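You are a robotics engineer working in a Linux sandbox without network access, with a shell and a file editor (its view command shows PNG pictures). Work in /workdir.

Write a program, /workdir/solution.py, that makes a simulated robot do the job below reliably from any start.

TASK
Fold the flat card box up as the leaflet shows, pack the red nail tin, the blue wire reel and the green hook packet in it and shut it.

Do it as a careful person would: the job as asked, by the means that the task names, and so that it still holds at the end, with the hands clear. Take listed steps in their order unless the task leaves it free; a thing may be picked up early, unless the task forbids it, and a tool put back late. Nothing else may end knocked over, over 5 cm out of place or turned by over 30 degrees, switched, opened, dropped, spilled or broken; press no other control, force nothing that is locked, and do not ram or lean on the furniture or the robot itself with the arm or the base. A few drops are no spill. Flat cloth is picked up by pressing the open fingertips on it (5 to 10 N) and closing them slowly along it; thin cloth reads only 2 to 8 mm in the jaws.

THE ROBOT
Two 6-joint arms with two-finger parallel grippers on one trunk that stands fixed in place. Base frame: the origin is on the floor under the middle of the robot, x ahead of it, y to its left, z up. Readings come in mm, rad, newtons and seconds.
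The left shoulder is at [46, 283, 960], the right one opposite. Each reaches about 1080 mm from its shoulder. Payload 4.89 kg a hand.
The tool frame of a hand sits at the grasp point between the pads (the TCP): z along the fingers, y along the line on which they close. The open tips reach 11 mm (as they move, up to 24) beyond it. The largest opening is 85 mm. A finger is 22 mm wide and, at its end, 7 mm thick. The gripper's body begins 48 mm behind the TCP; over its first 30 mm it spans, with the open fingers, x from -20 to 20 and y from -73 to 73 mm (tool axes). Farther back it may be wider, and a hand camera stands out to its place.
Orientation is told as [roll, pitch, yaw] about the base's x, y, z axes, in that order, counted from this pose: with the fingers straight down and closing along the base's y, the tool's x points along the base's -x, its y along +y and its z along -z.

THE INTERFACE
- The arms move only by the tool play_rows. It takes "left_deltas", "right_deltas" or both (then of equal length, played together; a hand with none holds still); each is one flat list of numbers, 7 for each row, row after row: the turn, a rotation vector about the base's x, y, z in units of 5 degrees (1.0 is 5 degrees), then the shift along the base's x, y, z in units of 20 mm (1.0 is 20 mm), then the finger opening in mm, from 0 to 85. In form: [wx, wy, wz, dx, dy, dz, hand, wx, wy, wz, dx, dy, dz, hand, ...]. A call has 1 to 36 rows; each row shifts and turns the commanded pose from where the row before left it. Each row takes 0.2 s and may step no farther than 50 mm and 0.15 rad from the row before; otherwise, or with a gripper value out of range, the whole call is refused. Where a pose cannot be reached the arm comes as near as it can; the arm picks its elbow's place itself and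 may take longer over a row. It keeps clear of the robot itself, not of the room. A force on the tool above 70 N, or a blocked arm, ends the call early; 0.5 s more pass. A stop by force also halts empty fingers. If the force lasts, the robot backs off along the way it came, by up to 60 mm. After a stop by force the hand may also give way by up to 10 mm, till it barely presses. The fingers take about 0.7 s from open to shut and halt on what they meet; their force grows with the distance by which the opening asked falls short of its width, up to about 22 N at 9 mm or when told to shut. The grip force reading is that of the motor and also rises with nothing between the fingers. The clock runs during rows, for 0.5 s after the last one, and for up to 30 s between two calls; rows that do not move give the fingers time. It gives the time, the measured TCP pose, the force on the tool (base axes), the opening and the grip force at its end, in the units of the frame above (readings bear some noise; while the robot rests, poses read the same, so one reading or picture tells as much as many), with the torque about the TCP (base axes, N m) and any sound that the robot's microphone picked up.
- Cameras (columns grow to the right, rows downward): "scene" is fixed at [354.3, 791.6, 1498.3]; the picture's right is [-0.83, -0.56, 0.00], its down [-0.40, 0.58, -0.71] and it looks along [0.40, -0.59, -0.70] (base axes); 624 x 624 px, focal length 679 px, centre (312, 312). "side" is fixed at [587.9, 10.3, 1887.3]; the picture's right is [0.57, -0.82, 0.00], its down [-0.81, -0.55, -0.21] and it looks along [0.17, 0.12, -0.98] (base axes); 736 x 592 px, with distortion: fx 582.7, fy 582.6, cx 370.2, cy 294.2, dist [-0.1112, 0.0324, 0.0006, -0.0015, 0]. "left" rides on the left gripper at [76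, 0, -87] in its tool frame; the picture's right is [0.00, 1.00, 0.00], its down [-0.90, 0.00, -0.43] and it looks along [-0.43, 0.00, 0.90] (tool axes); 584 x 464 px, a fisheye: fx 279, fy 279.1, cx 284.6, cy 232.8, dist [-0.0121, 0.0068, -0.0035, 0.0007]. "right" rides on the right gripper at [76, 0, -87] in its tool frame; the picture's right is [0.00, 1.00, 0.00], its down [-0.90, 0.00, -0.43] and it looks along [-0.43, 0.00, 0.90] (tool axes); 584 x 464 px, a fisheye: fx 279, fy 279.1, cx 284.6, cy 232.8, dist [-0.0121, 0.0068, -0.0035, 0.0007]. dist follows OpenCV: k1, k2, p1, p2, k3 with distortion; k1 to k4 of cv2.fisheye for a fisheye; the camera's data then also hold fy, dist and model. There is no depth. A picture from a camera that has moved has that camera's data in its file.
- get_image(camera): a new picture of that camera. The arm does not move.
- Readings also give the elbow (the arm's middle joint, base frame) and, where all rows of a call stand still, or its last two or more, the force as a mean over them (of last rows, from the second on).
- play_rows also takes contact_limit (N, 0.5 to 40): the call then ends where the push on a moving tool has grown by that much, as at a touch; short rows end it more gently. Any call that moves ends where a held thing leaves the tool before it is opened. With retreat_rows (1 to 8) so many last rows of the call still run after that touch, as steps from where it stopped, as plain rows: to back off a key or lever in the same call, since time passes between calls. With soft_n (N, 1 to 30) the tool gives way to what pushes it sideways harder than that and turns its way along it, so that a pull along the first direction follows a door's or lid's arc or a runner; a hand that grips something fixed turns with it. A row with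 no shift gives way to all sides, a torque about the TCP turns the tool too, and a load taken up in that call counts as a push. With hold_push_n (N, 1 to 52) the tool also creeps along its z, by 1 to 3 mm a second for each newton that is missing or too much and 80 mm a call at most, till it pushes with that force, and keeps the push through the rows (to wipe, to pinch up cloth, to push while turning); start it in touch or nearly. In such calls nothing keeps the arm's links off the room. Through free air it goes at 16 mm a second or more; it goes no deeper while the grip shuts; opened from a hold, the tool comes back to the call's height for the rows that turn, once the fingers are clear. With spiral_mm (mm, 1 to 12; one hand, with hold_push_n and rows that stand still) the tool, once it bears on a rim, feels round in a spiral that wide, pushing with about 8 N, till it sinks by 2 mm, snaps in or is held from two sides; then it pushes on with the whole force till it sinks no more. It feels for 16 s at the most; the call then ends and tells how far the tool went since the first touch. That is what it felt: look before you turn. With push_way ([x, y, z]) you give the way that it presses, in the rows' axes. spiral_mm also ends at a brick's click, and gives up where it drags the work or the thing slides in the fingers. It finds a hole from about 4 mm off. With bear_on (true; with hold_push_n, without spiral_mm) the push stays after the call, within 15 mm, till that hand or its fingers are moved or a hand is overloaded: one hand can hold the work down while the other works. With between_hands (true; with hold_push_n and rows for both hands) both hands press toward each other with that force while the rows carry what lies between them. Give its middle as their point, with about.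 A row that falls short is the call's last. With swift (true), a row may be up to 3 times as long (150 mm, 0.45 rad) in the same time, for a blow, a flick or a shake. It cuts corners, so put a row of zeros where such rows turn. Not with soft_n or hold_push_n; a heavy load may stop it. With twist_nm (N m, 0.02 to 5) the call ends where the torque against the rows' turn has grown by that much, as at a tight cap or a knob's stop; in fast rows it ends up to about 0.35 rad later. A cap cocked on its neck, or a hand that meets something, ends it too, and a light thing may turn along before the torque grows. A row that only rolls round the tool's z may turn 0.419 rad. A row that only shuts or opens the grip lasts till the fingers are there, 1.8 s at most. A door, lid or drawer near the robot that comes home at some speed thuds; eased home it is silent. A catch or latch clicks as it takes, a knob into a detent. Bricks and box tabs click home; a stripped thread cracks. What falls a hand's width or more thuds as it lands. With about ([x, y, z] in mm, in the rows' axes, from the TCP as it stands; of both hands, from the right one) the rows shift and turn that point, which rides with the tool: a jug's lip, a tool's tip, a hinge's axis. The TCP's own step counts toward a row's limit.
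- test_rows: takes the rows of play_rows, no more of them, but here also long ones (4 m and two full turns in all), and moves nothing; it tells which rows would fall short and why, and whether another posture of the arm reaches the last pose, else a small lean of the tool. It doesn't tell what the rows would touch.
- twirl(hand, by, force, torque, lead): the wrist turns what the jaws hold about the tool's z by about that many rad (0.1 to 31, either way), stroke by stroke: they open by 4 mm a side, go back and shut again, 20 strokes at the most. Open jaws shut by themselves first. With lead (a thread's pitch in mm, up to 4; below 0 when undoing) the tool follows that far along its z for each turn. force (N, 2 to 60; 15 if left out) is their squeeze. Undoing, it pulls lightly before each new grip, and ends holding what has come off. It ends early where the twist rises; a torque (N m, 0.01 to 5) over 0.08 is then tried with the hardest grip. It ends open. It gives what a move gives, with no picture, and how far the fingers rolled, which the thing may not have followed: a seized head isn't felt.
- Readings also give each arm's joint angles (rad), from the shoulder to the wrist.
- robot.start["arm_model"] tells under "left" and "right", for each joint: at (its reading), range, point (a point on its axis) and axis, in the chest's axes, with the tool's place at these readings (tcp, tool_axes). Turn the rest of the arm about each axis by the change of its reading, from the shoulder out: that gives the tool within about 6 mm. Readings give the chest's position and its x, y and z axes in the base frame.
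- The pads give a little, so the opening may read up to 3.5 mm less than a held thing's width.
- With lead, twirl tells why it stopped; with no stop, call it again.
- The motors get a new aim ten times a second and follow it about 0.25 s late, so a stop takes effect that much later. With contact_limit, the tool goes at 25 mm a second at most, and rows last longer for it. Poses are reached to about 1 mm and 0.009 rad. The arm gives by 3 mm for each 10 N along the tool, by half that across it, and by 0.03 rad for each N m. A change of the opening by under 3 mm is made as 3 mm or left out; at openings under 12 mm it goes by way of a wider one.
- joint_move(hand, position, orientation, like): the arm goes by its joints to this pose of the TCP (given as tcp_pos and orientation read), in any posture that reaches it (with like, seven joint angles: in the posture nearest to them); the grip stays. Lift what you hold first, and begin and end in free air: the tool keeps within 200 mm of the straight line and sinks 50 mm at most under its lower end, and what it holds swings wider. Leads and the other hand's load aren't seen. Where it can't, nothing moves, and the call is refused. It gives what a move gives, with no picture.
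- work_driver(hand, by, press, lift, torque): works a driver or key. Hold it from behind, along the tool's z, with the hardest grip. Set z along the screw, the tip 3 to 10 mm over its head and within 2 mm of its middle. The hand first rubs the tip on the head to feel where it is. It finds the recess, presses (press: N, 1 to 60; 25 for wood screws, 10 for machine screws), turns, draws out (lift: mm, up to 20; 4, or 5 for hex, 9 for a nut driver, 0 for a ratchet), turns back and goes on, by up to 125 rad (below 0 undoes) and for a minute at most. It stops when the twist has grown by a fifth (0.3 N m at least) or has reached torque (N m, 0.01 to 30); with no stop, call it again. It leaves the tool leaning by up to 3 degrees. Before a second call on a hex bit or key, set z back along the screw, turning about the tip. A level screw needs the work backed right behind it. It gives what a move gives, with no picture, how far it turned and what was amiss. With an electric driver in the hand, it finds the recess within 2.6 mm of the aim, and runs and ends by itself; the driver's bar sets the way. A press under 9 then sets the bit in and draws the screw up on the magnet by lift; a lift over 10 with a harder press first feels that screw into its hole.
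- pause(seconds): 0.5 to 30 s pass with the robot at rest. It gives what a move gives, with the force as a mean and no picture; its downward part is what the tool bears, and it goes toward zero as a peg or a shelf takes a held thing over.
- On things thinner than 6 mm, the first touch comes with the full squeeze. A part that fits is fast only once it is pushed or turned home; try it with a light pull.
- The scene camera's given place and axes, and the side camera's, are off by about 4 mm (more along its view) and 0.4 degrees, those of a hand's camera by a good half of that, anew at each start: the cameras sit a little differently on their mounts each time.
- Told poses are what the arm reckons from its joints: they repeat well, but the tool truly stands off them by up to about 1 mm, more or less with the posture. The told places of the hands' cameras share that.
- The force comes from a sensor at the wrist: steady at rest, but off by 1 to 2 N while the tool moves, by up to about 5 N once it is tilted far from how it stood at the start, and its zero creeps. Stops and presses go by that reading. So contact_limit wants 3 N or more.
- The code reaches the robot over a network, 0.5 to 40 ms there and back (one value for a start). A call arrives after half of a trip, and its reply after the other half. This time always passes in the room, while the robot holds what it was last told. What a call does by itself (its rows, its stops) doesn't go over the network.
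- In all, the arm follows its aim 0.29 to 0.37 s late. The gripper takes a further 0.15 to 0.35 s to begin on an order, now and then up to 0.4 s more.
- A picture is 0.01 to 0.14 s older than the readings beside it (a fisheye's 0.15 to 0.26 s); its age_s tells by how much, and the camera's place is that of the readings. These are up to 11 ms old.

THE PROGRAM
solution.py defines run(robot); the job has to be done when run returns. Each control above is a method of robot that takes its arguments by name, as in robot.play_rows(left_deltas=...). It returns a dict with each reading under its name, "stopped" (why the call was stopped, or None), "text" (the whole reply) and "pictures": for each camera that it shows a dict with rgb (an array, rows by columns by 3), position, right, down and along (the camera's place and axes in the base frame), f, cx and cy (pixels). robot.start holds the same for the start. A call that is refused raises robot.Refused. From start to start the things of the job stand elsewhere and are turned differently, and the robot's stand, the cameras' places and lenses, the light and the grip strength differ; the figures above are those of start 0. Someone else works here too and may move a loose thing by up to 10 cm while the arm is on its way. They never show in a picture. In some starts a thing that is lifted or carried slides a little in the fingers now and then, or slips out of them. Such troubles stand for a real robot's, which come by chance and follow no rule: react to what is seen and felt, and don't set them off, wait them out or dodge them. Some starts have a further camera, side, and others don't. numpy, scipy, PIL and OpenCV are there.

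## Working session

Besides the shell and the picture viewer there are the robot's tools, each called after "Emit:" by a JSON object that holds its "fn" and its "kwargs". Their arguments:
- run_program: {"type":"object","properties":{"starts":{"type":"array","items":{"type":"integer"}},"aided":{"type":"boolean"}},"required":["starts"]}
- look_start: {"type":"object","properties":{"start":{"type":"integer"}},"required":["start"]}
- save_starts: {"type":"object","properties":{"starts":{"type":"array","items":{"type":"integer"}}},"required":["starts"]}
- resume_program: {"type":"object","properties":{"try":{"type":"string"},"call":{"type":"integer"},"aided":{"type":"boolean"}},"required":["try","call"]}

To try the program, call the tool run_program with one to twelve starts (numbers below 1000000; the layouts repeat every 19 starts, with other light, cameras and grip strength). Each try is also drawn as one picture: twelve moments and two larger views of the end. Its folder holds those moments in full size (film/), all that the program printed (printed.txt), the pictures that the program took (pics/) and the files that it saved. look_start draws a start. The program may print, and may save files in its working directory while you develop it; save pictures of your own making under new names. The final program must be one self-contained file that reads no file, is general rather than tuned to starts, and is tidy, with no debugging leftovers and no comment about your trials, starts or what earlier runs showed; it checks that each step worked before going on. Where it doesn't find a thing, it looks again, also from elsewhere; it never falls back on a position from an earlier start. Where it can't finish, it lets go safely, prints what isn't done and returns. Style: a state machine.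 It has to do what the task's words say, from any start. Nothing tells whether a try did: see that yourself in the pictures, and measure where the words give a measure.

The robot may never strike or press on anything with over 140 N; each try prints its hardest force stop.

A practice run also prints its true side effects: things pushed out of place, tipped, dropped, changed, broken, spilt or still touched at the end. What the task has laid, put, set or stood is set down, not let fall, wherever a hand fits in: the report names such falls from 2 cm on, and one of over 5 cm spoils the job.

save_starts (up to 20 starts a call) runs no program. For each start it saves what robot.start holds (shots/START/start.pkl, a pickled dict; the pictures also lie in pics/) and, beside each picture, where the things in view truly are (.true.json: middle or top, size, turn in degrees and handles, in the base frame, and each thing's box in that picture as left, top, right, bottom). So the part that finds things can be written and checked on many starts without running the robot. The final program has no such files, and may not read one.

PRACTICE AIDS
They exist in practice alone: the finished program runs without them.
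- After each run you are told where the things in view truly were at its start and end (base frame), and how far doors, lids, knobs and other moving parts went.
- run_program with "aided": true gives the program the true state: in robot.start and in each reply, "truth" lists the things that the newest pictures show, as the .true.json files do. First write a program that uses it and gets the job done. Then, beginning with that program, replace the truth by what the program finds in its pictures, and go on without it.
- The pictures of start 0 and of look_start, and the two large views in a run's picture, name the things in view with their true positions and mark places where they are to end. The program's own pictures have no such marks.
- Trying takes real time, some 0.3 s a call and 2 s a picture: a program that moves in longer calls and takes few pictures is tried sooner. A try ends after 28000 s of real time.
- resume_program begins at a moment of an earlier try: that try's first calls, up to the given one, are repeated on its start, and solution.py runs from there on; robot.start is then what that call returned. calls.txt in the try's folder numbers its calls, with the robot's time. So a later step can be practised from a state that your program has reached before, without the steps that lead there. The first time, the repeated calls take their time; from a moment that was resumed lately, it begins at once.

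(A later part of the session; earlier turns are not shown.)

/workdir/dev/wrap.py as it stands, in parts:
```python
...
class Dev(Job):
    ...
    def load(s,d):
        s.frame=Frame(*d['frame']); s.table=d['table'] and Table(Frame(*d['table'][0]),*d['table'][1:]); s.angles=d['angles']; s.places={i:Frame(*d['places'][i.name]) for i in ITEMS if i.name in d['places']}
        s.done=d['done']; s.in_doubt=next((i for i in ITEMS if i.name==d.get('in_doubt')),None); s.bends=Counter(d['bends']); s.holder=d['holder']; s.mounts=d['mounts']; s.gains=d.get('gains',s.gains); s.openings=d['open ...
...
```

View /workdir/dev/setbacks.png

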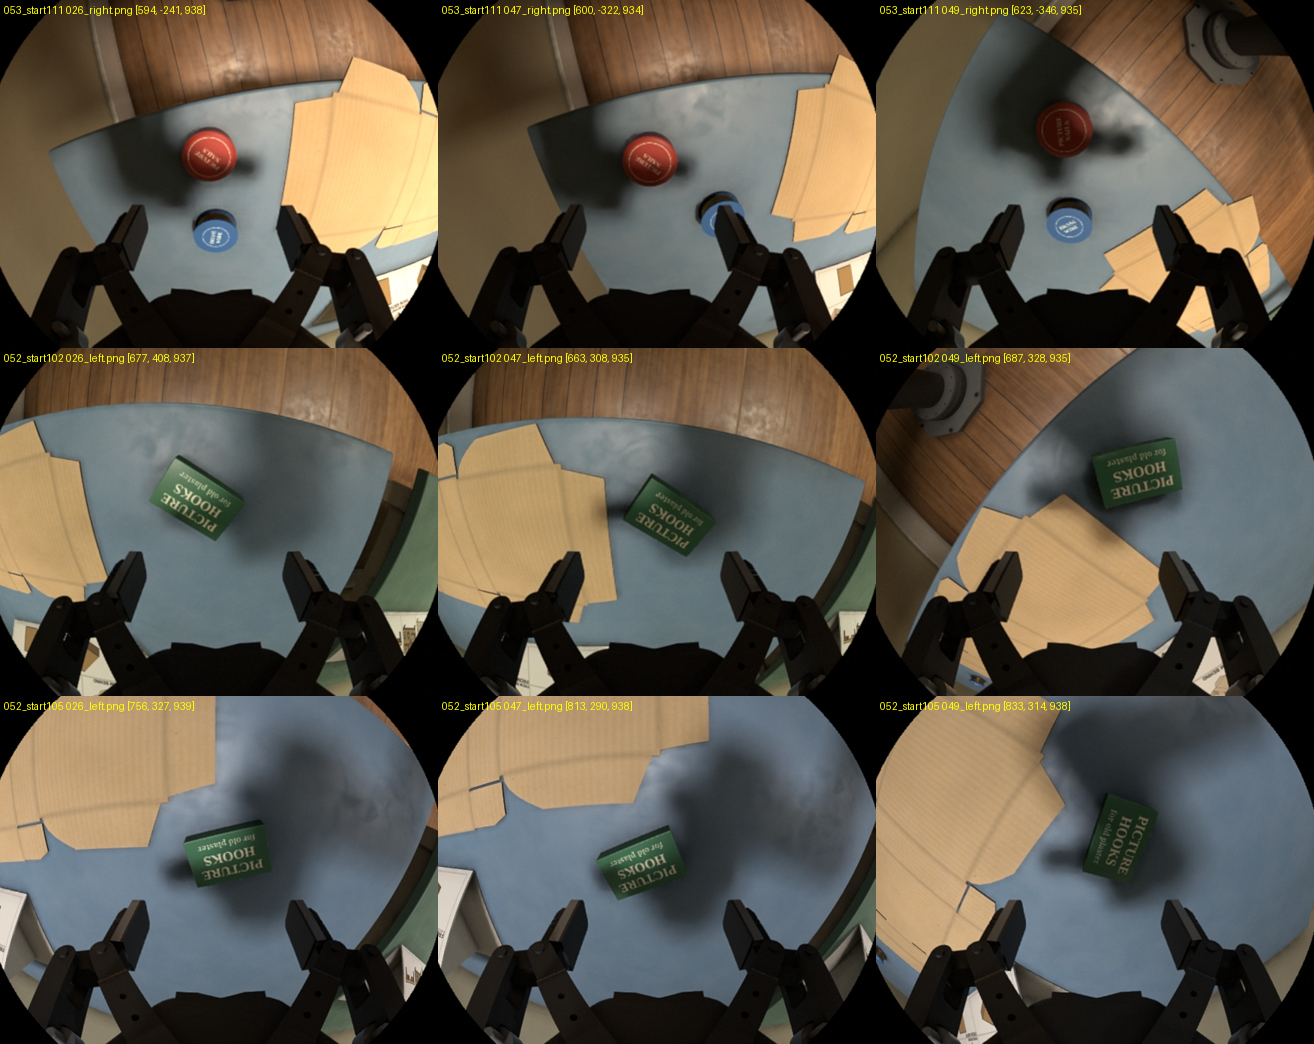

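Emit:
{"fn": "run_program", "kwargs": {"starts": [112,113,114,115,116,117,118]}}

```text
start 112: the program ran to its end; ended at 756 s after 299 calls; force stops 0; side effects: none; picture: runs/054_start112/film.png
truly, at the start (base frame, mm): flat card box middle [806.0, 44.0, 741.0], turned 16.0 degrees; red nail tin middle [668.0, -313.0, 751.0], turned 49.0 degrees; flat card box inside top [805.0, 45.0, 743.0], turned 16.0 degrees; blue wire reel middle [737.0, -415.0, 751.0], turned -41.0 degrees; green hook packet middle [729.0, 479.0, 751.0], turned -108.0 degrees; flat card box left lid wing middle [627.0, 236.0, 741.0], turned to 0.0 degrees (shut 90.0, open 0.0); flat card box left back ear middle [650.0, 120.0, 741.0], turned to 0.0 degrees (shut 90.0, open 0.0); flat card box lid middle [741.0, 266.0, 741.0], turned to 0.0 degrees (shut 90.0, open 0.0); flat card box back wall middle [773.0, 157.0, 741.0], turned to -0.0 degrees (shut 90.0, open 0.0); flat card box left side middle [683.0, 7.0, 741.0], turned to 0.0 degrees (shut 90.0, open 0.0); flat card box lid flap middle [710.0, 370.0, 741.0], turned to 0.0 degrees (shut 90.0, open 0.0); flat card box left front ear middle [716.0, -105.0, 741.0], turned to -0.0 degrees (shut 90.0, open 0.0); flat card box right lid wing middle [853.0, 302.0, 741.0], turned to 0.0 degrees (shut 90.0, open 0.0); flat card box right back ear middle [896.0, 193.0, 741.0], turned to 0.0 degrees (shut 90.0, open 0.0); flat card box inner wall middle [856.0, -127.0, 741.0], turned to -0.0 degrees (shut 90.0, open 0.0); flat card box wall top middle [848.0, -99.0, 741.0], turned to -0.0 degrees (shut 90.0, open 0.0)
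truly, at the end (base frame, mm): flat card box middle [724.0, -27.0, 741.0], turned 1.0 degrees; red nail tin middle [672.0, -39.0, 754.0], turned 49.0 degrees; flat card box inside top [724.0, -25.0, 743.0], turned 1.0 degrees; blue wire reel middle [777.0, -39.0, 754.0], turned -40.0 degrees; green hook packet middle [722.0, 18.0, 754.0], turned -179.0 degrees; flat card box wall top middle [725.0, -115.0, 795.0], turned to 85.4 degrees (shut 90.0, open 0.0); flat card box front wall middle [725.0, -119.0, 768.0], turned to 89.5 degrees (shut 90.0, open 0.0); flat card box inner wall middle [725.0, -112.0, 769.0], turned to 93.8 degrees (shut 90.0, open 0.0); flat card box lid flap middle [725.0, -107.0, 772.0], turned to 87.3 degrees (shut 90.0, open 0.0); flat card box left front ear middle [653.0, -116.0, 768.0], turned to 89.6 degrees (shut 90.0, open 0.0); flat card box right front ear middle [798.0, -114.0, 768.0], turned to 89.6 degrees (shut 90.0, open 0.0); flat card box back wall middle [723.0, 66.0, 768.0], turned to 87.6 degrees (shut 90.0, open 0.0); flat card box right back ear middle [795.0, 63.0, 768.0], turned to 89.5 degrees (shut 90.0, open 0.0); flat card box left back ear middle [651.0, 61.0, 768.0], turned to 89.5 degrees (shut 90.0, open 0.0); flat card box lid middle [724.0, -20.0, 794.0], turned to 92.4 degrees (shut 90.0, open 0.0); flat card box left lid wing middle [629.0, -24.0, 774.0], turned to 95.4 degrees (shut 90.0, open 0.0)
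truly, parts that move: flat card box left lid wing turns from 90 (shut) to 0 (open) degrees: 0 at the start, 0 to 160 on the way, 95.4 at the end; flat card box left back ear turns from 90 (shut) to 0 (open) degrees: 0 at the start, -45 to 154.9 on the way, 89.5 at the end; flat card box lid turns from 90 (shut) to 0 (open) degrees: 0 at the start, -0.8 to 92.4 on the way, 92.4 at the end; flat card box back wall turns from 90 (shut) to 0 (open) degrees: -0 at the start, -0.2 to 90.5 on the way, 87.6 at the end; flat card box left side turns from 90 (shut) to 0 (open) degrees: 0 at the start, 0 to 150.9 on the way, 90 at the end; flat card box lid flap turns from 90 (shut) to 0 (open) degrees: 0 at the start, 0 to 126 on the way, 87.3 at the end; flat card box left front ear turns from 90 (shut) to 0 (open) degrees: -0 at the start, -45.1 to 155.7 on the way, 89.6 at the end; flat card box right lid wing turns from 90 (shut) to 0 (open) degrees: 0 at the start, 0 to 164.5 on the way, 98 at the end
The box is folded, packed and shut.

start 113: the program ran to its end; ended at 762 s after 310 calls; force stops 0; side effects: none; picture: runs/054_start113/film.png
truly, at the start (base frame, mm): flat card box middle [798.0, 27.0, 741.0], turned -7.0 degrees; red nail tin middle [876.0, -332.0, 751.0], turned -69.0 degrees; flat card box inside top [798.0, 29.0, 743.0], turned -7.0 degrees; blue wire reel middle [714.0, -333.0, 751.0], turned -14.0 degrees; green hook packet middle [861.0, 487.0, 751.0], turned -129.0 degrees; flat card box left back ear middle [685.0, 159.0, 741.0], turned to 0.0 degrees (shut 90.0, open 0.0); flat card box left lid wing middle [709.0, 274.0, 741.0], turned to 0.0 degrees (shut 90.0, open 0.0); flat card box left front ear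 middle [656.0, -74.0, 741.0], turned to -0.0 degrees (shut 90.0, open 0.0); flat card box left side middle [670.0, 43.0, 741.0], turned to 0.0 degrees (shut 90.0, open 0.0); flat card box inner wall middle [776.0, -149.0, 741.0], turned to -0.0 degrees (shut 90.0, open 0.0); flat card box back wall middle [812.0, 144.0, 741.0], turned to -0.0 degrees (shut 90.0, open 0.0); flat card box wall top middle [780.0, -120.0, 741.0], turned to -0.0 degrees (shut 90.0, open 0.0); flat card box lid middle [826.0, 257.0, 741.0], turned to 0.0 degrees (shut 90.0, open 0.0); flat card box front wall middle [783.0, -90.0, 741.0], turned to -0.0 degrees (shut 90.0, open 0.0); flat card box lid flap middle [839.0, 364.0, 741.0], turned to 0.0 degrees (shut 90.0, open 0.0)
truly, at the end (base frame, mm): flat card box middle [724.0, -30.0, 741.0], turned 0.0 degrees; red nail tin middle [668.0, -40.0, 754.0], turned -69.0 degrees; flat card box inside top [724.0, -28.0, 743.0], turned 0.0 degrees; blue wire reel middle [777.0, -37.0, 754.0], turned -13.0 degrees; green hook packet middle [719.0, 17.0, 754.0], turned 180.0 degrees; flat card box wall top middle [724.0, -119.0, 795.0], turned to 87.6 degrees (shut 90.0, open 0.0); flat card box front wall middle [724.0, -122.0, 768.0], turned to 89.5 degrees (shut 90.0, open 0.0); flat card box inner wall middle [724.0, -115.0, 769.0], turned to 91.6 degrees (shut 90.0, open 0.0); flat card box lid flap middle [724.0, -110.0, 772.0], turned to 87.3 degrees (shut 90.0, open 0.0); flat card box left front ear middle [652.0, -118.0, 768.0], turned to 89.6 degrees (shut 90.0, open 0.0); flat card box right front ear middle [796.0, -119.0, 768.0], turned to 89.6 degrees (shut 90.0, open 0.0); flat card box back wall middle [725.0, 63.0, 768.0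], turned to 87.6 degrees (shut 90.0, open 0.0); flat card box left back ear middle [653.0, 59.0, 768.0], turned to 89.5 degrees (shut 90.0, open 0.0); flat card box right back ear middle [797.0, 58.0, 768.0], turned to 89.5 degrees (shut 90.0, open 0.0); flat card box lid middle [724.0, -23.0, 794.0], turned to 92.4 degrees (shut 90.0, open 0.0); flat card box left lid wing middle [629.0, -26.0, 774.0], turned to 95.4 degrees (shut 90.0, open 0.0)
truly, parts that move: flat card box left back ear turns from 90 (shut) to 0 (open) degrees: 0 at the start, -44.4 to 155.5 on the way, 89.5 at the end; flat card box left lid wing turns from 90 (shut) to 0 (open) degrees: 0 at the start, 0 to 160.4 on the way, 95.4 at the end; flat card box left front ear turns from 90 (shut) to 0 (open) degrees: -0 at the start, -44.5 to 154.7 on the way, 89.6 at the end; flat card box left side turns from 90 (shut) to 0 (open) degrees: 0 at the start, 0 to 150.7 on the way, 90 at the end; flat card box inner wall turns from 90 (shut) to 0 (open) degrees: -0 at the start, -0 to 109.3 on the way, 91.6 at the end; flat card box back wall turns from 90 (shut) to 0 (open) degrees: -0 at the start, -0.1 to 90.5 on the way, 87.6 at the end; flat card box wall top turns from 90 (shut) to 0 (open) degrees: -0 at the start, -0 to 97.8 on the way, 87.6 at the end; flat card box lid turns from 90 (shut) to 0 (open) degrees: 0 at the start, -0.8 to 92.5 on the way, 92.4 at the end
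The box is folded, packed and shut.

start 114: the program ran to its end; ended at 800 s after 313 calls; force stops 0; side effects: none; picture: runs/054_start114/film.png
truly, at the start (base frame, mm): flat card box middle [811.0, 52.0, 741.0], turned -5.0 degrees; red nail tin middle [706.0, -254.0, 751.0], turned 38.0 degrees; flat card box inside top [811.0, 54.0, 743.0], turned -5.0 degrees; blue wire reel middle [879.0, -369.0, 751.0], turned 43.0 degrees; green hook packet middle [712.0, 582.0, 751.0], turned -136.0 degrees; flat card box left lid wing middle [713.0, 296.0, 741.0], turned to 0.0 degrees (shut 90.0, open 0.0); flat card box left back ear middle [693.0, 180.0, 741.0], turned to 0.0 degrees (shut 90.0, open 0.0); flat card box left front ear middle [674.0, -55.0, 741.0], turned to -0.0 degrees (shut 90.0, open 0.0); flat card box left side middle [683.0, 62.0, 741.0], turned to 0.0 degrees (shut 90.0, open 0.0); flat card box inner wall middle [797.0, -125.0, 741.0], turned to -0.0 degrees (shut 90.0, open 0.0); flat card box wall top middle [799.0, -96.0, 741.0], turned to -0.0 degrees (shut 90.0, open 0.0); flat card box lid middle [830.0, 283.0, 741.0], turned to 0.0 degrees (shut 90.0, open 0.0); flat card box back wall middle [821.0, 170.0, 741.0], turned to -0.0 degrees (shut 90.0, open 0.0); flat card box front wall middle [802.0, -66.0, 741.0], turned to -0.0 degrees (shut 90.0, open 0.0); flat card box lid flap middle [838.0, 391.0, 741.0], turned to 0.0 degrees (shut 90.0, open 0.0)
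truly, at the end (base frame, mm): flat card box middle [774.0, 21.0, 741.0], turned 0.0 degrees; red nail tin middle [721.0, 11.0, 754.0], turned 38.0 degrees; flat card box inside top [774.0, 22.0, 743.0], turned 0.0 degrees; blue wire reel middle [830.0, 10.0, 754.0], turned 43.0 degrees; green hook packet middle [772.0, 67.0, 754.0], turned -180.0 degrees; flat card box left back ear middle [702.0, 109.0, 768.0], turned to 89.5 degrees (shut 90.0, open 0.0); flat card box back wall middle [774.0, 113.0, 768.0], turned to 87.6 degrees (shut 90.0, open 0.0); flat card box right back ear middle [846.0, 109.0, 768.0], turned to 89.5 degrees (shut 90.0, open 0.0); flat card box wall top middle [774.0, -68.0, 795.0], turned to 86.5 degrees (shut 90.0, open 0.0); flat card box left front ear middle [702.0, -68.0, 768.0], turned to 89.6 degrees (shut 90.0, open 0.0); flat card box front wall middle [774.0, -71.0, 768.0], turned to 89.5 degrees (shut 90.0, open 0.0); flat card box inner wall middle [774.0, -64.0, 769.0], turned to 92.7 degrees (shut 90.0, open 0.0); flat card box lid flap middle [774.0, -60.0, 772.0], turned to 87.4 degrees (shut 90.0, open 0.0); flat card box right front ear middle [846.0, -68.0, 768.0], turned to 89.6 degrees (shut 90.0, open 0.0); flat card box lid middle [774.0, 28.0, 795.0], turned to 92.3 degrees (shut 90.0, open 0.0); flat card box left lid wing middle [678.0, 24.0, 774.0], turned to 93.3 degrees (shut 90.0, open 0.0)
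truly, parts that move: flat card box left lid wing turns from 90 (shut) to 0 (open) degrees: 0 at the start, 0 to 157 on the way, 93.3 at the end; flat card box left back ear turns from 90 (shut) to 0 (open) degrees: 0 at the start, -40.9 to 155.6 on the way, 89.5 at the end; flat card box left front ear turns from 90 (shut) to 0 (open) degrees: -0 at the start, -41 to 155.2 on the way, 89.6 at the end; flat card box left side turns from 90 (shut) to 0 (open) degrees: 0 at the start, 0 to 149.8 on the way, 90 at the end; flat card box inner wall turns from 90 (shut) to 0 (open) degrees: -0 at the start, -0 to 108.6 on the way, 92.7 at the end; flat card box wall top turns from 90 (shut) to 0 (open) degrees: -0 at the start, -0 to 97.9 on the way, 86.5 at the end; flat card box lid turns from 90 (shut) to 0 (open) degrees: 0 at the start, -0.8 to 92.3 on the way, 92.3 at the end; flat card box back wall turns from 90 (shut) to 0 (open) degrees: -0 at the start, -0.1 to 90.5 on the way, 87.6 at the end
The box is folded, packed and shut.

start 115: the program ran to its end; ended at 813 s after 325 calls; force stops 0; side effects: none; picture: runs/054_start115/film.png
truly, at the start (base frame, mm): flat card box middle [802.0, 123.0, 741.0], turned -172.0 degrees; red nail tin middle [663.0, -144.0, 751.0], turned 55.0 degrees; flat card box inside top [802.0, 122.0, 743.0], turned -172.0 degrees; blue wire reel middle [710.0, -435.0, 751.0], turned -73.0 degrees; green hook packet middle [733.0, 505.0, 751.0], turned 165.0 degrees; flat card box right front ear middle [659.0, 223.0, 741.0], turned to -0.0 degrees (shut 90.0, open 0.0); flat card box right lid wing middle [716.0, -125.0, 741.0], turned to 0.0 degrees (shut 90.0, open 0.0); flat card box lid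 flap middle [847.0, -213.0, 741.0], turned to 0.0 degrees (shut 90.0, open 0.0); flat card box inner wall middle [778.0, 299.0, 741.0], turned to -0.0 degrees (shut 90.0, open 0.0); flat card box lid middle [832.0, -106.0, 741.0], turned to 0.0 degrees (shut 90.0, open 0.0); flat card box wall top middle [782.0, 270.0, 741.0], turned to -0.0 degrees (shut 90.0, open 0.0); flat card box right back ear middle [690.0, -10.0, 741.0], turned to 0.0 degrees (shut 90.0, open 0.0); flat card box front wall middle [786.0, 241.0, 741.0], turned to -0.0 degrees (shut 90.0, open 0.0); flat card box right side middle [675.0, 106.0, 741.0], turned to 0.0 degrees (shut 90.0, open 0.0); flat card box back wall middle [817.0, 6.0, 741.0], turned to -0.0 degrees (shut 90.0, open 0.0); flat card box left lid wing middle [949.0, -94.0, 741.0], turned to 0.0 degrees (shut 90.0, open 0.0)
truly, at the end (base frame, mm): flat card box middle [724.0, 30.0, 741.0], turned -178.0 degrees; red nail tin middle [670.0, 42.0, 754.0], turned 55.0 degrees; flat card box inside top [724.0, 28.0, 743.0], turned -178.0 degrees; blue wire reel middle [776.0, 44.0, 754.0], turned -74.0 degrees; green hook packet middle [725.0, -14.0, 754.0], turned -179.0 degrees; flat card box wall top middle [721.0, 118.0, 795.0], turned to 89.2 degrees (shut 90.0, open 0.0); flat card box front wall middle [721.0, 122.0, 768.0], turned to 89.5 degrees (shut 90.0, open 0.0); flat card box inner wall middle [721.0, 115.0, 769.0], turned to 90.1 degrees (shut 90.0, open 0.0); flat card box lid flap middle [721.0, 110.0, 771.0], turned to 87.1 degrees (shut 90.0, open 0.0); flat card box left front ear middle [793.0, 120.0, 768.0], turned to 89.6 degrees (shut 90.0, open 0.0); flat card box right front ear middle [649.0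, 116.0, 768.0], turned to 89.6 degrees (shut 90.0, open 0.0); flat card box back wall middle [726.0, -63.0, 768.0], turned to 87.7 degrees (shut 90.0, open 0.0); flat card box right back ear middle [654.0, -60.0, 768.0], turned to 89.5 degrees (shut 90.0, open 0.0); flat card box left back ear middle [798.0, -56.0, 768.0], turned to 89.5 degrees (shut 90.0, open 0.0); flat card box lid middle [724.0, 23.0, 794.0], turned to 92.6 degrees (shut 90.0, open 0.0); flat card box left lid wing middle [818.0, 29.0, 773.0], turned to 98.2 degrees (shut 90.0, open 0.0)
truly, parts that move: flat card box right front ear turns from 90 (shut) to 0 (open) degrees: -0 at the start, -47.9 to 154.2 on the way, 89.6 at the end; flat card box right lid wing turns from 90 (shut) to 0 (open) degrees: 0 at the start, 0 to 160.9 on the way, 95.7 at the end; flat card box lid flap turns from 90 (shut) to 0 (open) degrees: 0 at the start, 0 to 120.8 on the way, 87.1 at the end; flat card box inner wall turns from 90 (shut) to 0 (open) degrees: -0 at the start, -0 to 100 on the way, 90.1 at the end; flat card box lid turns from 90 (shut) to 0 (open) degrees: 0 at the start, -0.7 to 92.6 on the way, 92.6 at the end; flat card box wall top turns from 90 (shut) to 0 (open) degrees: -0 at the start, -0 to 96.9 on the way, 89.2 at the end; flat card box right back ear turns from 90 (shut) to 0 (open) degrees: 0 at the start, -47.9 to 156.5 on the way, 89.5 at the end; flat card box front wall turns from 90 (shut) to 0 (open) degrees: -0 at the start, -0 to 90.5 on the way, 89.5 at the end
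The box is folded, packed and shut.

start 116: the program ran to its end; ended at 809 s after 344 calls; force stops 0; side effects: none; picture: runs/054_start116/film.png
truly, at the start (base frame, mm): flat card box middle [782.0, -17.0, 741.0], turned 13.0 degrees; red nail tin middle [682.0, -224.0, 751.0], turned -135.0 degrees; flat card box inside top [782.0, -15.0, 743.0], turned 13.0 degrees; blue wire reel middle [751.0, -334.0, 751.0], turned -32.0 degrees; green hook packet middle [811.0, 544.0, 751.0], turned -37.0 degrees; flat card box lid flap middle [703.0, 314.0, 741.0], turned to 0.0 degrees (shut 90.0, open 0.0); flat card box lid middle [728.0, 208.0, 741.0], turned to 0.0 degrees (shut 90.0, open 0.0); flat card box left lid wing middle [613.0, 184.0, 741.0], turned to 0.0 degrees (shut 90.0, open 0.0); flat card box left front ear middle [685.0, -161.0, 741.0], turned to -0.0 degrees (shut 90.0, open 0.0); flat card box right lid wing middle [842.0, 239.0, 741.0], turned to 0.0 degrees (shut 90.0, open 0.0); flat card box back wall middle [755.0, 98.0, 741.0], turned to -0.0 degrees (shut 90.0, open 0.0); flat card box left back ear middle [630.0, 68.0, 741.0], turned to 0.0 degrees (shut 90.0, open 0.0); flat card box left side middle [657.0, -47.0, 741.0], turned to 0.0 degrees (shut 90.0, open 0.0); flat card box inner wall middle [823.0, -190.0, 741.0], turned to -0.0 degrees (shut 90.0, open 0.0); flat card box wall top middle [817.0, -161.0, 741.0], turned to -0.0 degrees (shut 90.0, open 0.0); flat card box front wall middle [810.0, -132.0, 741.0], turned to -0.0 degrees (shut 90.0, open 0.0)
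truly, at the end (base frame, mm): flat card box middle [724.0, -32.0, 741.0], turned 0.0 degrees; red nail tin middle [668.0, -43.0, 754.0], turned -116.0 degrees; flat card box inside top [724.0, -30.0, 743.0], turned 0.0 degrees; blue wire reel middle [776.0, -43.0, 754.0], turned -32.0 degrees; green hook packet middle [725.0, 14.0, 754.0], turned 1.0 degrees; flat card box wall top middle [724.0, -120.0, 795.0], turned to 86.6 degrees (shut 90.0, open 0.0); flat card box front wall middle [724.0, -123.0, 768.0], turned to 89.5 degrees (shut 90.0, open 0.0); flat card box inner wall middle [724.0, -116.0, 769.0], turned to 92.6 degrees (shut 90.0, open 0.0); flat card box lid flap middle [724.0, -112.0, 772.0], turned to 87.2 degrees (shut 90.0, open 0.0); flat card box left front ear middle [652.0, -120.0, 768.0], turned to 89.6 degrees (shut 90.0, open 0.0); flat card box right front ear middle [796.0, -120.0, 768.0], turned to 89.6 degrees (shut 90.0, open 0.0); flat card box back wall middle [724.0, 61.0, 768.0], turned to 87.6 degrees (shut 90.0, open 0.0); flat card box left back ear middle [652.0, 57.0, 768.0], turned to 89.5 degrees (shut 90.0, open 0.0); flat card box right back ear middle [796.0, 57.0, 768.0], turned to 89.5 degrees (shut 90.0, open 0.0); flat card box lid middle [724.0, -25.0, 794.0], turned to 92.5 degrees (shut 90.0, open 0.0); flat card box left lid wing middle [629.0, -28.0, 774.0], turned to 95.9 degrees (shut 90.0, open 0.0)
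truly, parts that move: flat card box lid flap turns from 90 (shut) to 0 (open) degrees: 0 at the start, 0 to 127 on the way, 87.2 at the end; flat card box lid turns from 90 (shut) to 0 (open) degrees: 0 at the start, -0.4 to 92.5 on the way, 92.5 at the end; flat card box left lid wing turns from 90 (shut) to 0 (open) degrees: 0 at the start, 0 to 160.8 on the way, 95.9 at the end; flat card box left front ear turns from 90 (shut) to 0 (open) degrees: -0 at the start, -45.2 to 155.5 on the way, 89.6 at the end; flat card box right lid wing turns from 90 (shut) to 0 (open) degrees: 0 at the start, 0 to 163.7 on the way, 97.4 at the end; flat card box back wall turns from 90 (shut) to 0 (open) degrees: -0 at the start, -0.2 to 90.5 on the way, 87.6 at the end; flat card box left back ear turns from 90 (shut) to 0 (open) degrees: 0 at the start, -45.1 to 154.7 on the way, 89.5 at the end; flat card box left side turns from 90 (shut) to 0 (open) degrees: 0 at the start, 0 to 150.9 on the way, 90 at the end
Setback at pack: the thing has slipped out of the fingers.
The box is folded, packed and shut.

start 117: the program ran to its end; ended at 753 s after 299 calls; force stops 0; side effects: none; picture: runs/054_start117/film.png
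truly, at the start (base frame, mm): flat card box middle [787.0, -77.0, 741.0], turned 7.0 degrees; red nail tin middle [732.0, -365.0, 751.0], turned 31.0 degrees; flat card box inside top [786.0, -75.0, 743.0], turned 7.0 degrees; blue wire reel middle [785.0, -530.0, 751.0], turned 113.0 degrees; green hook packet middle [865.0, 382.0, 751.0], turned 66.0 degrees; flat card box left lid wing middle [640.0, 142.0, 741.0], turned to 0.0 degrees (shut 90.0, open 0.0); flat card box left back ear middle [645.0, 24.0, 741.0], turned to 0.0 degrees (shut 90.0, open 0.0); flat card box left front ear middle [674.0, -209.0, 741.0], turned to -0.0 degrees (shut 90.0, open 0.0); flat card box lid middle [757.0, 153.0, 741.0], turned to 0.0 degrees (shut 90.0, open 0.0); flat card box lid flap middle [744.0, 261.0, 741.0], turned to 0.0 degrees (shut 90.0, open 0.0); flat card box left side middle [659.0, -93.0, 741.0], turned to 0.0 degrees (shut 90.0, open 0.0); flat card box back wall middle [772.0, 41.0, 741.0], turned to -0.0 degrees (shut 90.0, open 0.0); flat card box inner wall middle [809.0, -253.0, 741.0], turned to -0.0 degrees (shut 90.0, open 0.0); flat card box wall top middle [805.0, -224.0, 741.0], turned to -0.0 degrees (shut 90.0, open 0.0); flat card box front wall middle [801.0, -194.0, 741.0], turned to -0.0 degrees (shut 90.0, open 0.0)
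truly, at the end (base frame, mm): flat card box middle [723.0, -32.0, 741.0], turned -1.0 degrees; red nail tin middle [669.0, -45.0, 754.0], turned 32.0 degrees; flat card box inside top [723.0, -30.0, 743.0], turned -1.0 degrees; blue wire reel middle [778.0, -43.0, 754.0], turned 114.0 degrees; green hook packet middle [721.0, 13.0, 754.0], turned 0.0 degrees; flat card box wall top middle [722.0, -120.0, 795.0], turned to 86.8 degrees (shut 90.0, open 0.0); flat card box front wall middle [722.0, -124.0, 768.0], turned to 89.5 degrees (shut 90.0, open 0.0); flat card box inner wall middle [722.0, -117.0, 769.0], turned to 92.4 degrees (shut 90.0, open 0.0); flat card box lid flap middle [722.0, -112.0, 772.0], turned to 87.3 degrees (shut 90.0, open 0.0); flat card box right front ear middle [794.0, -121.0, 768.0], turned to 89.6 degrees (shut 90.0, open 0.0); flat card box left front ear middle [650.0, -120.0, 768.0], turned to 89.6 degrees (shut 90.0, open 0.0); flat card box back wall middle [724.0, 61.0, 768.0], turned to 87.6 degrees (shut 90.0, open 0.0); flat card box left back ear middle [652.0, 57.0, 768.0], turned to 89.5 degrees (shut 90.0, open 0.0); flat card box right back ear middle [796.0, 56.0, 768.0], turned to 89.5 degrees (shut 90.0, open 0.0); flat card box lid middle [723.0, -25.0, 794.0], turned to 92.4 degrees (shut 90.0, open 0.0); flat card box right lid wing middle [818.0, -29.0, 774.0], turned to 96.6 degrees (shut 90.0, open 0.0)
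truly, parts that move: flat card box left lid wing turns from 90 (shut) to 0 (open) degrees: 0 at the start, 0 to 158.8 on the way, 94.7 at the end; flat card box left back ear turns from 90 (shut) to 0 (open) degrees: 0 at the start, -35.9 to 155.8 on the way, 89.5 at the end; flat card box left front ear turns from 90 (shut) to 0 (open) degrees: -0 at the start, -36 to 154.9 on the way, 89.6 at the end; flat card box lid turns from 90 (shut) to 0 (open) degrees: 0 at the start, -0.8 to 92.5 on the way, 92.4 at the end; flat card box lid flap turns from 90 (shut) to 0 (open) degrees: 0 at the start, 0 to 123.3 on the way, 87.3 at the end; flat card box left side turns from 90 (shut) to 0 (open) degrees: 0 at the start, 0 to 148.6 on the way, 89.8 at the end; flat card box back wall turns from 90 (shut) to 0 (open) degrees: -0 at the start, -0.1 to 90.5 on the way, 87.6 at the end; flat card box inner wall turns from 90 (shut) to 0 (open) degrees: -0 at the start, -0 to 108.5 on the way, 92.4 at the end
The box is folded, packed and shut.

start 118: the program ran to its end; ended at 785 s after 320 calls; force stops 0; side effects: none; picture: runs/054_start118/film.png
truly, at the start (base frame, mm): flat card box middle [799.0, 25.0, 741.0], turned 27.0 degrees; red nail tin middle [757.0, -379.0, 751.0], turned -11.0 degrees; flat card box inside top [798.0, 26.0, 743.0], turned 27.0 degrees; blue wire reel middle [813.0, -268.0, 751.0], turned 80.0 degrees; green hook packet middle [722.0, 457.0, 751.0], turned -20.0 degrees; flat card box left lid wing middle [587.0, 180.0, 741.0], turned to 0.0 degrees (shut 90.0, open 0.0); flat card box lid flap middle [644.0, 327.0, 741.0], turned to 0.0 degrees (shut 90.0, open 0.0); flat card box lid middle [693.0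, 230.0, 741.0], turned to -0.0 degrees (shut 90.0, open 0.0); flat card box left back ear middle [631.0, 71.0, 741.0], turned to 0.0 degrees (shut 90.0, open 0.0); flat card box back wall middle [745.0, 130.0, 741.0], turned to -0.0 degrees (shut 90.0, open 0.0); flat card box left front ear middle [739.0, -138.0, 741.0], turned to -0.0 degrees (shut 90.0, open 0.0); flat card box right lid wing middle [796.0, 287.0, 741.0], turned to 0.0 degrees (shut 90.0, open 0.0); flat card box left side middle [685.0, -34.0, 741.0], turned to 0.0 degrees (shut 90.0, open 0.0); flat card box inner wall middle [880.0, -133.0, 741.0], turned to -0.0 degrees (shut 90.0, open 0.0); flat card box right back ear middle [859.0, 188.0, 741.0], turned to 0.0 degrees (shut 90.0, open 0.0); flat card box wall top middle [866.0, -107.0, 741.0], turned to -0.0 degrees (shut 90.0, open 0.0)
truly, at the end (base frame, mm): flat card box middle [725.0, -31.0, 741.0], turned 0.0 degrees; red nail tin middle [675.0, -40.0, 754.0], turned -11.0 degrees; flat card box inside top [725.0, -29.0, 743.0], turned 0.0 degrees; blue wire reel middle [782.0, -37.0, 754.0], turned 81.0 degrees; green hook packet middle [725.0, 15.0, 754.0], turned -1.0 degrees; flat card box wall top middle [725.0, -119.0, 795.0], turned to 86.8 degrees (shut 90.0, open 0.0); flat card box front wall middle [725.0, -123.0, 768.0], turned to 89.5 degrees (shut 90.0, open 0.0); flat card box inner wall middle [725.0, -115.0, 769.0], turned to 92.4 degrees (shut 90.0, open 0.0); flat card box lid flap middle [725.0, -111.0, 772.0], turned to 87.2 degrees (shut 90.0, open 0.0); flat card box left front ear middle [653.0, -119.0, 768.0], turned to 89.6 degrees (shut 90.0, open 0.0); flat card box right front ear middle [797.0,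 -119.0, 768.0], turned to 89.6 degrees (shut 90.0, open 0.0); flat card box back wall middle [725.0, 62.0, 768.0], turned to 87.7 degrees (shut 90.0, open 0.0); flat card box left back ear middle [653.0, 58.0, 768.0], turned to 89.5 degrees (shut 90.0, open 0.0); flat card box right back ear middle [797.0, 58.0, 768.0], turned to 89.5 degrees (shut 90.0, open 0.0); flat card box lid middle [725.0, -24.0, 794.0], turned to 92.6 degrees (shut 90.0, open 0.0); flat card box left lid wing middle [631.0, -27.0, 773.0], turned to 97.6 degrees (shut 90.0, open 0.0)
truly, parts that move: flat card box left lid wing turns from 90 (shut) to 0 (open) degrees: 0 at the start, 0 to 163.7 on the way, 97.6 at the end; flat card box lid flap turns from 90 (shut) to 0 (open) degrees: 0 at the start, 0 to 125 on the way, 87.2 at the end; flat card box lid turns from 90 (shut) to 0 (open) degrees: -0 at the start, -0.7 to 92.6 on the way, 92.6 at the end; flat card box left back ear turns from 90 (shut) to 0 (open) degrees: 0 at the start, -40 to 156.1 on the way, 89.5 at the end; flat card box back wall turns from 90 (shut) to 0 (open) degrees: -0 at the start, -0.1 to 90.5 on the way, 87.7 at the end; flat card box left front ear turns from 90 (shut) to 0 (open) degrees: -0 at the start, -40 to 154.6 on the way, 89.6 at the end; flat card box right lid wing turns from 90 (shut) to 0 (open) degrees: 0 at the start, 0 to 166.8 on the way, 99.4 at the end; flat card box left side turns from 90 (shut) to 0 (open) degrees: 0 at the start, 0 to 149.6 on the way, 89.9 at the end
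The box is folded, packed and shut.
```

View /workdir/runs/054_start116/film.png

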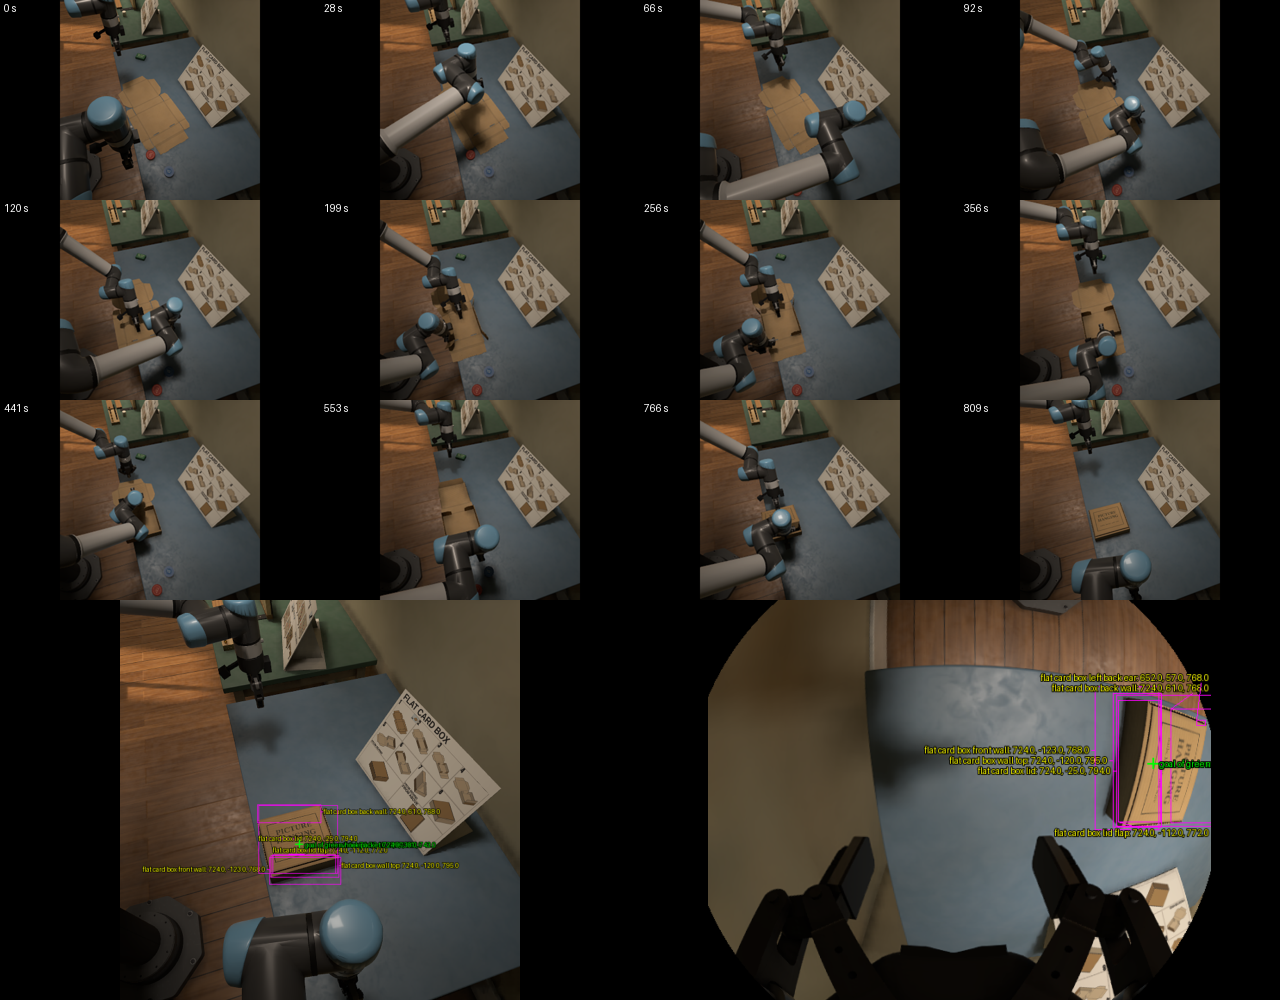

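```bash
cd /workdir && sed -n 1176,1232p solution.py; grep -n "slipped" solution.py; echo; ls runs/054_start116/pics/*.png | xargs -n1 basename | tr '\n' ' '; echo; ls runs/054_start115/pics/*.png | xargs -n1 basename | tr '\n' ' '; echo; awk '{print $1,$2,$4}' runs/054_start116/calls.txt | sed -n 215,275p | tr '\n' ';'
```

```text
            raise Setback("the inner wall has not come down")
        for u in (0, -55, 55):
            self.press_front_wall(hand, u)
            if self.heard.count("click") >= 2:
                break
        self.track(self.look_from({hand: REST_FRONT}))
        if self.angles["front wall"] == 90 and (self.heard.count("click") >= 2 or raised == 90):
            self.done.add("front wall")
        return self.next_state()

    def raise_front_wall(self, hand):
        """Get a finger under the corner that overhangs the table, and swing the whole strip upright."""
        u = np.clip(self.table_edge(-225) - 24, -101, -90)
        self.hop({hand: Pose((u, -245, 28), aim(0, 45))})
        if self.feel(hand, Pose((u, -245, -23), aim(0, 45)), step=5):
            raise Setback("the finger cannot get under the front wall")
        self.heard = ""
        angles = [-10, *range(-2, 56, 6), *range(60, 91, 5)]
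        self.go(hand, *[raising_pose(a, np.interp(a, (55, 80), (u, 0))) for a in angles], step=10, settle=1)

    def pinch_front_wall(self, hand):
        """Squeeze the inner wall against the front wall. True if the two have come together."""
        for opening in (26, 18, 10):
            self.go(hand, Pose((0, -HALF_V - 1.8 + opening / 2, 6 + (26 - opening) / 8), aim(), opening), step=3, settle=4)
        for draw in (1, 4, 7, 10):              # the tabs rub on the base, so the arm may have to help the fingers
            self.go(hand, Pose((0, -EAR_V - draw, 8), aim()), settle=6)
            pinched = self.width(hand)
            if pinched < 10.5:
                break
        self.go(hand, Pose((0, -EAR_V, 8), aim(), 30), settle=3)
        return 6 < pinched < 12

    def press_front_wall(self, hand, u):
        self.hop({hand: Pose((u, -EAR_V, 72), aim())}, height=85)
        if not self.feel(hand, Pose((u, -EAR_V, RIM - 6), aim()), step=2) or self.at(hand).tip[2] > RIM + 8:
            raise Setback("the front wall has not stayed up")
        self.shift(hand, 0, settle=8, push=-20 * UP)
        self.shift(hand, 30 * UP, step=12)

    def flaps(self):
        hand = self.hold(self.front, (0, 215, CARD), 35, 40, REST_BEHIND)
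        self.fold_panel(hand, self.unfolded()[0], REST_BEHIND)
        return self.next_state()

    # ------------------------------------------------------------ packing

    def point_of(self, item):
        """Where the item stands: on the table or on the card."""
        point = self.frame.local(self.places[item].origin)
        on_card = any(hull_distance(face, point) < 0 for face in card_faces(self.angles).values())
        return vec(*point[:2], CARD * on_card)

    def obstacles(self, item):
        """Points along the top of all that stands up near an item: the other items and the card's edges."""
        faces = list(card_faces(self.angles).values())
        faces += [self.frame.local(self.places[other].world(item_faces(other)["top"])) for other in ITEMS if other != item]
        points = np.vstack([np.linspace(face, np.roll(face, 1, 0), 15).reshape(-1, 3) for face in faces])
634:                    raise Setback("the thing has slipped out of the fingers")
1326:        """Let go of the item once it stands, unless it has slipped out. One that hangs askew is pressed level first."""
1392:            raise Setback("the flap has slipped out of the fingers")

000_left.png 000_right.png 000_scene.png 000_side.png 002_left.png 003_right.png 006_left.png 007_right.png 010_left.png 013_left.png 015_right.png 018_right.png 026_right.png 038_right.png 041_right.png 042_left.png 052_right.png 053_left.png 063_right.png 064_left.png 071_right.png 086_right.png 088_right.png 097_right.png 105_right.png 107_right.png 115_right.png 125_right.png 127_right.png 137_right.png 139_right.png 147_left.png 157_left.png 159_left.png 168_left.png 170_left.png 178_right.png 201_right.png 208_left.png 221_left.png 223_left.png 235_left.png 237_left.png 244_left.png 246_left.png 250_right.png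 251_left.png 254_right.png 267_left.png 268_right.png 270_left.png 271_right.png 275_right.png 277_right.png 279_right.png 281_right.png 282_left.png 285_right.png 290_left.png 291_right.png 298_right.png 300_right.png 301_left.png 304_right.png 309_left.png 310_right.png 317_right.png 319_right.png 320_left.png 323_left.png 328_left.png 329_right.png 336_left.png 338_right.png 339_left.png 342_right.png 344_right.png 347_left.png 353_left.png 380_right.png 381_left.png 383_left.png 388_right.png 389_left.png 
000_left.png 000_right.png 000_scene.png 000_side.png 002_left.png 003_right.png 006_left.png 007_right.png 010_left.png 013_left.png 015_right.png 018_right.png 026_right.png 038_right.png 041_left.png 042_right.png 052_left.png 053_right.png 064_left.png 065_right.png 074_left.png 075_right.png 082_left.png 097_left.png 099_left.png 108_left.png 116_left.png 118_left.png 126_left.png 136_left.png 138_left.png 148_left.png 150_left.png 158_right.png 167_right.png 169_right.png 179_right.png 181_right.png 189_left.png 210_left.png 217_right.png 230_right.png 232_right.png 244_right.png 246_right.png 253_right.png 255_right.png 259_left.png 260_right.png 263_right.png 268_left.png 269_right.png 277_left.png 279_left.png 280_right.png 283_right.png 288_left.png 289_right.png 297_left.png 299_left.png 300_right.png 303_left.png 308_left.png 309_right.png 317_right.png 319_left.png 320_right.png 323_left.png 325_left.png 328_right.png 335_right.png 361_left.png 362_right.png 365_right.png 370_left.png 371_right.png 
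215 564.4 play_rows;216 565.8 play_rows;217 567.4 play_rows;218 569.2 play_rows;219 570.8 play_rows;220 571.6 play_rows;221 573.2 play_rows;222 574.6 play_rows;223 576.9 play_rows;224 578.9 play_rows;225 578.9 get_image;226 578.9 get_image;227 581.7 play_rows;228 581.7 get_image;229 581.7 get_image;230 585.6 play_rows;231 588.8 play_rows;232 588.8 get_image;233 591.7 play_rows;234 591.7 get_image;235 596.1 play_rows;236 596.1 get_image;237 600.0 play_rows;238 600.0 get_image;239 600.0 get_image;240 602.3 play_rows;241 604.7 play_rows;242 604.8 get_image;243 606.5 play_rows;244 608.1 play_rows;245 610.5 play_rows;246 616.1 play_rows;247 616.1 get_image;248 616.1 get_image;249 618.7 play_rows;250 623.0 play_rows;251 625.0 play_rows;252 626.8 play_rows;253 628.6 play_rows;254 628.6 get_image;255 631.5 play_rows;256 631.5 get_image;257 631.6 get_image;258 633.8 play_rows;259 636.0 play_rows;260 636.0 get_image;261 637.8 play_rows;262 639.4 play_rows;263 641.8 play_rows;264 646.4 play_rows;265 646.4 get_image;266 646.4 get_image;267 649.4 play_rows;268 653.7 play_rows;269 655.9 play_rows;270 657.7 play_rows;271 659.6 play_rows;272 659.6 get_image;273 662.4 play_rows;274 662.5 get_image;275 662.5 get_image;
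```

```bash
cd /workdir && python3 - <<'E'
from PIL import Image, ImageDraw
import json
fs=['054_start116/pics/254_right','054_start116/pics/275_right','054_start116/pics/282_left',
    '054_start115/pics/210_left','054_start115/pics/319_left','054_start115/pics/370_left']
W,H=438,348
out=Image.new('RGB',(W*3,H*2))
for k,f in enumerate(fs):
    im=Image.open('runs/'+f+'.png').convert('RGB').resize((W,H))
    d=json.load(open('runs/'+f+'.json'))
    ImageDraw.Draw(im).text((4,4),f+' '+str([round(v) for v in d['position']]),fill=(255,255,0))
    out.paste(im,(k%3*W,k//3*H))
out.save('dev/check2.png')
E
cmp solution.py dev/final_v1.py && cmp solution.py runs/054_start118/solution.py && echo "unchanged"; grep -nE "open\(|pickle|truth|imwrite|\.save\(|TODO|debug" solution.py; grep -n "^import\|^from" solution.py
```

```text
unchanged
6:import re
7:from collections import Counter, namedtuple
9:import cv2
10:import numpy as np
11:from scipy.optimize import least_squares
12:from scipy.spatial.transform import Rotation
```

View /workdir/dev/check2.png

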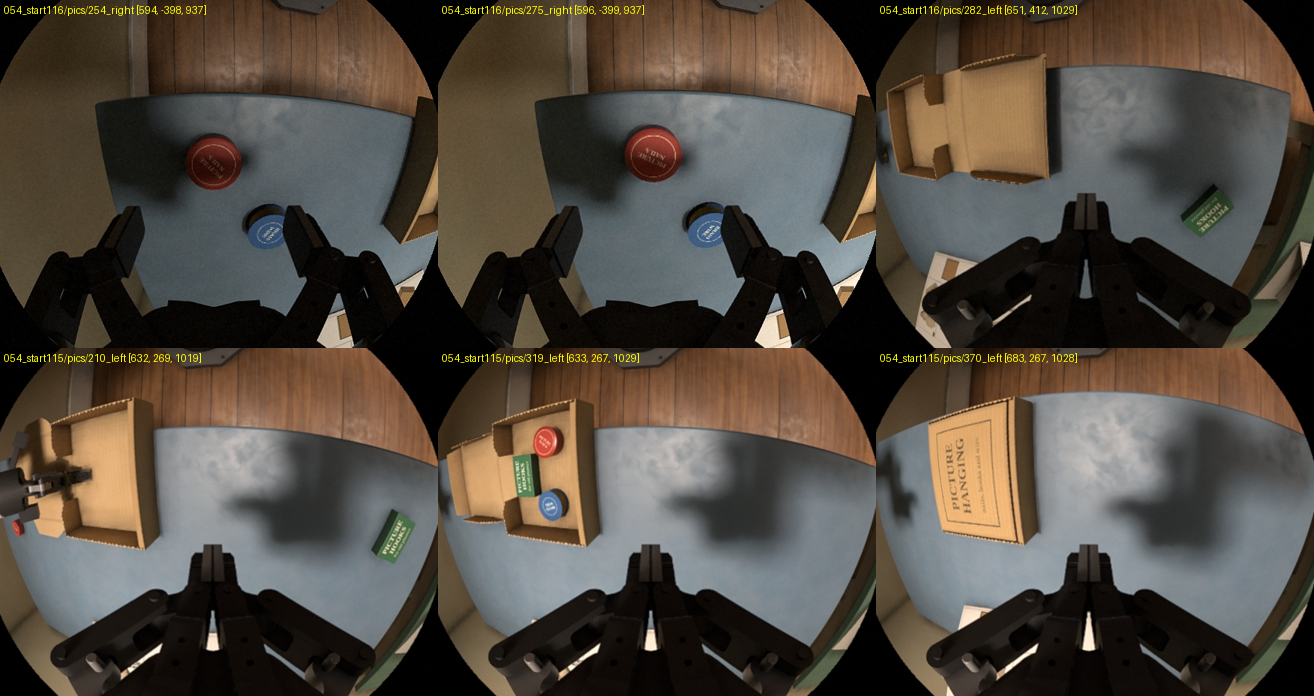

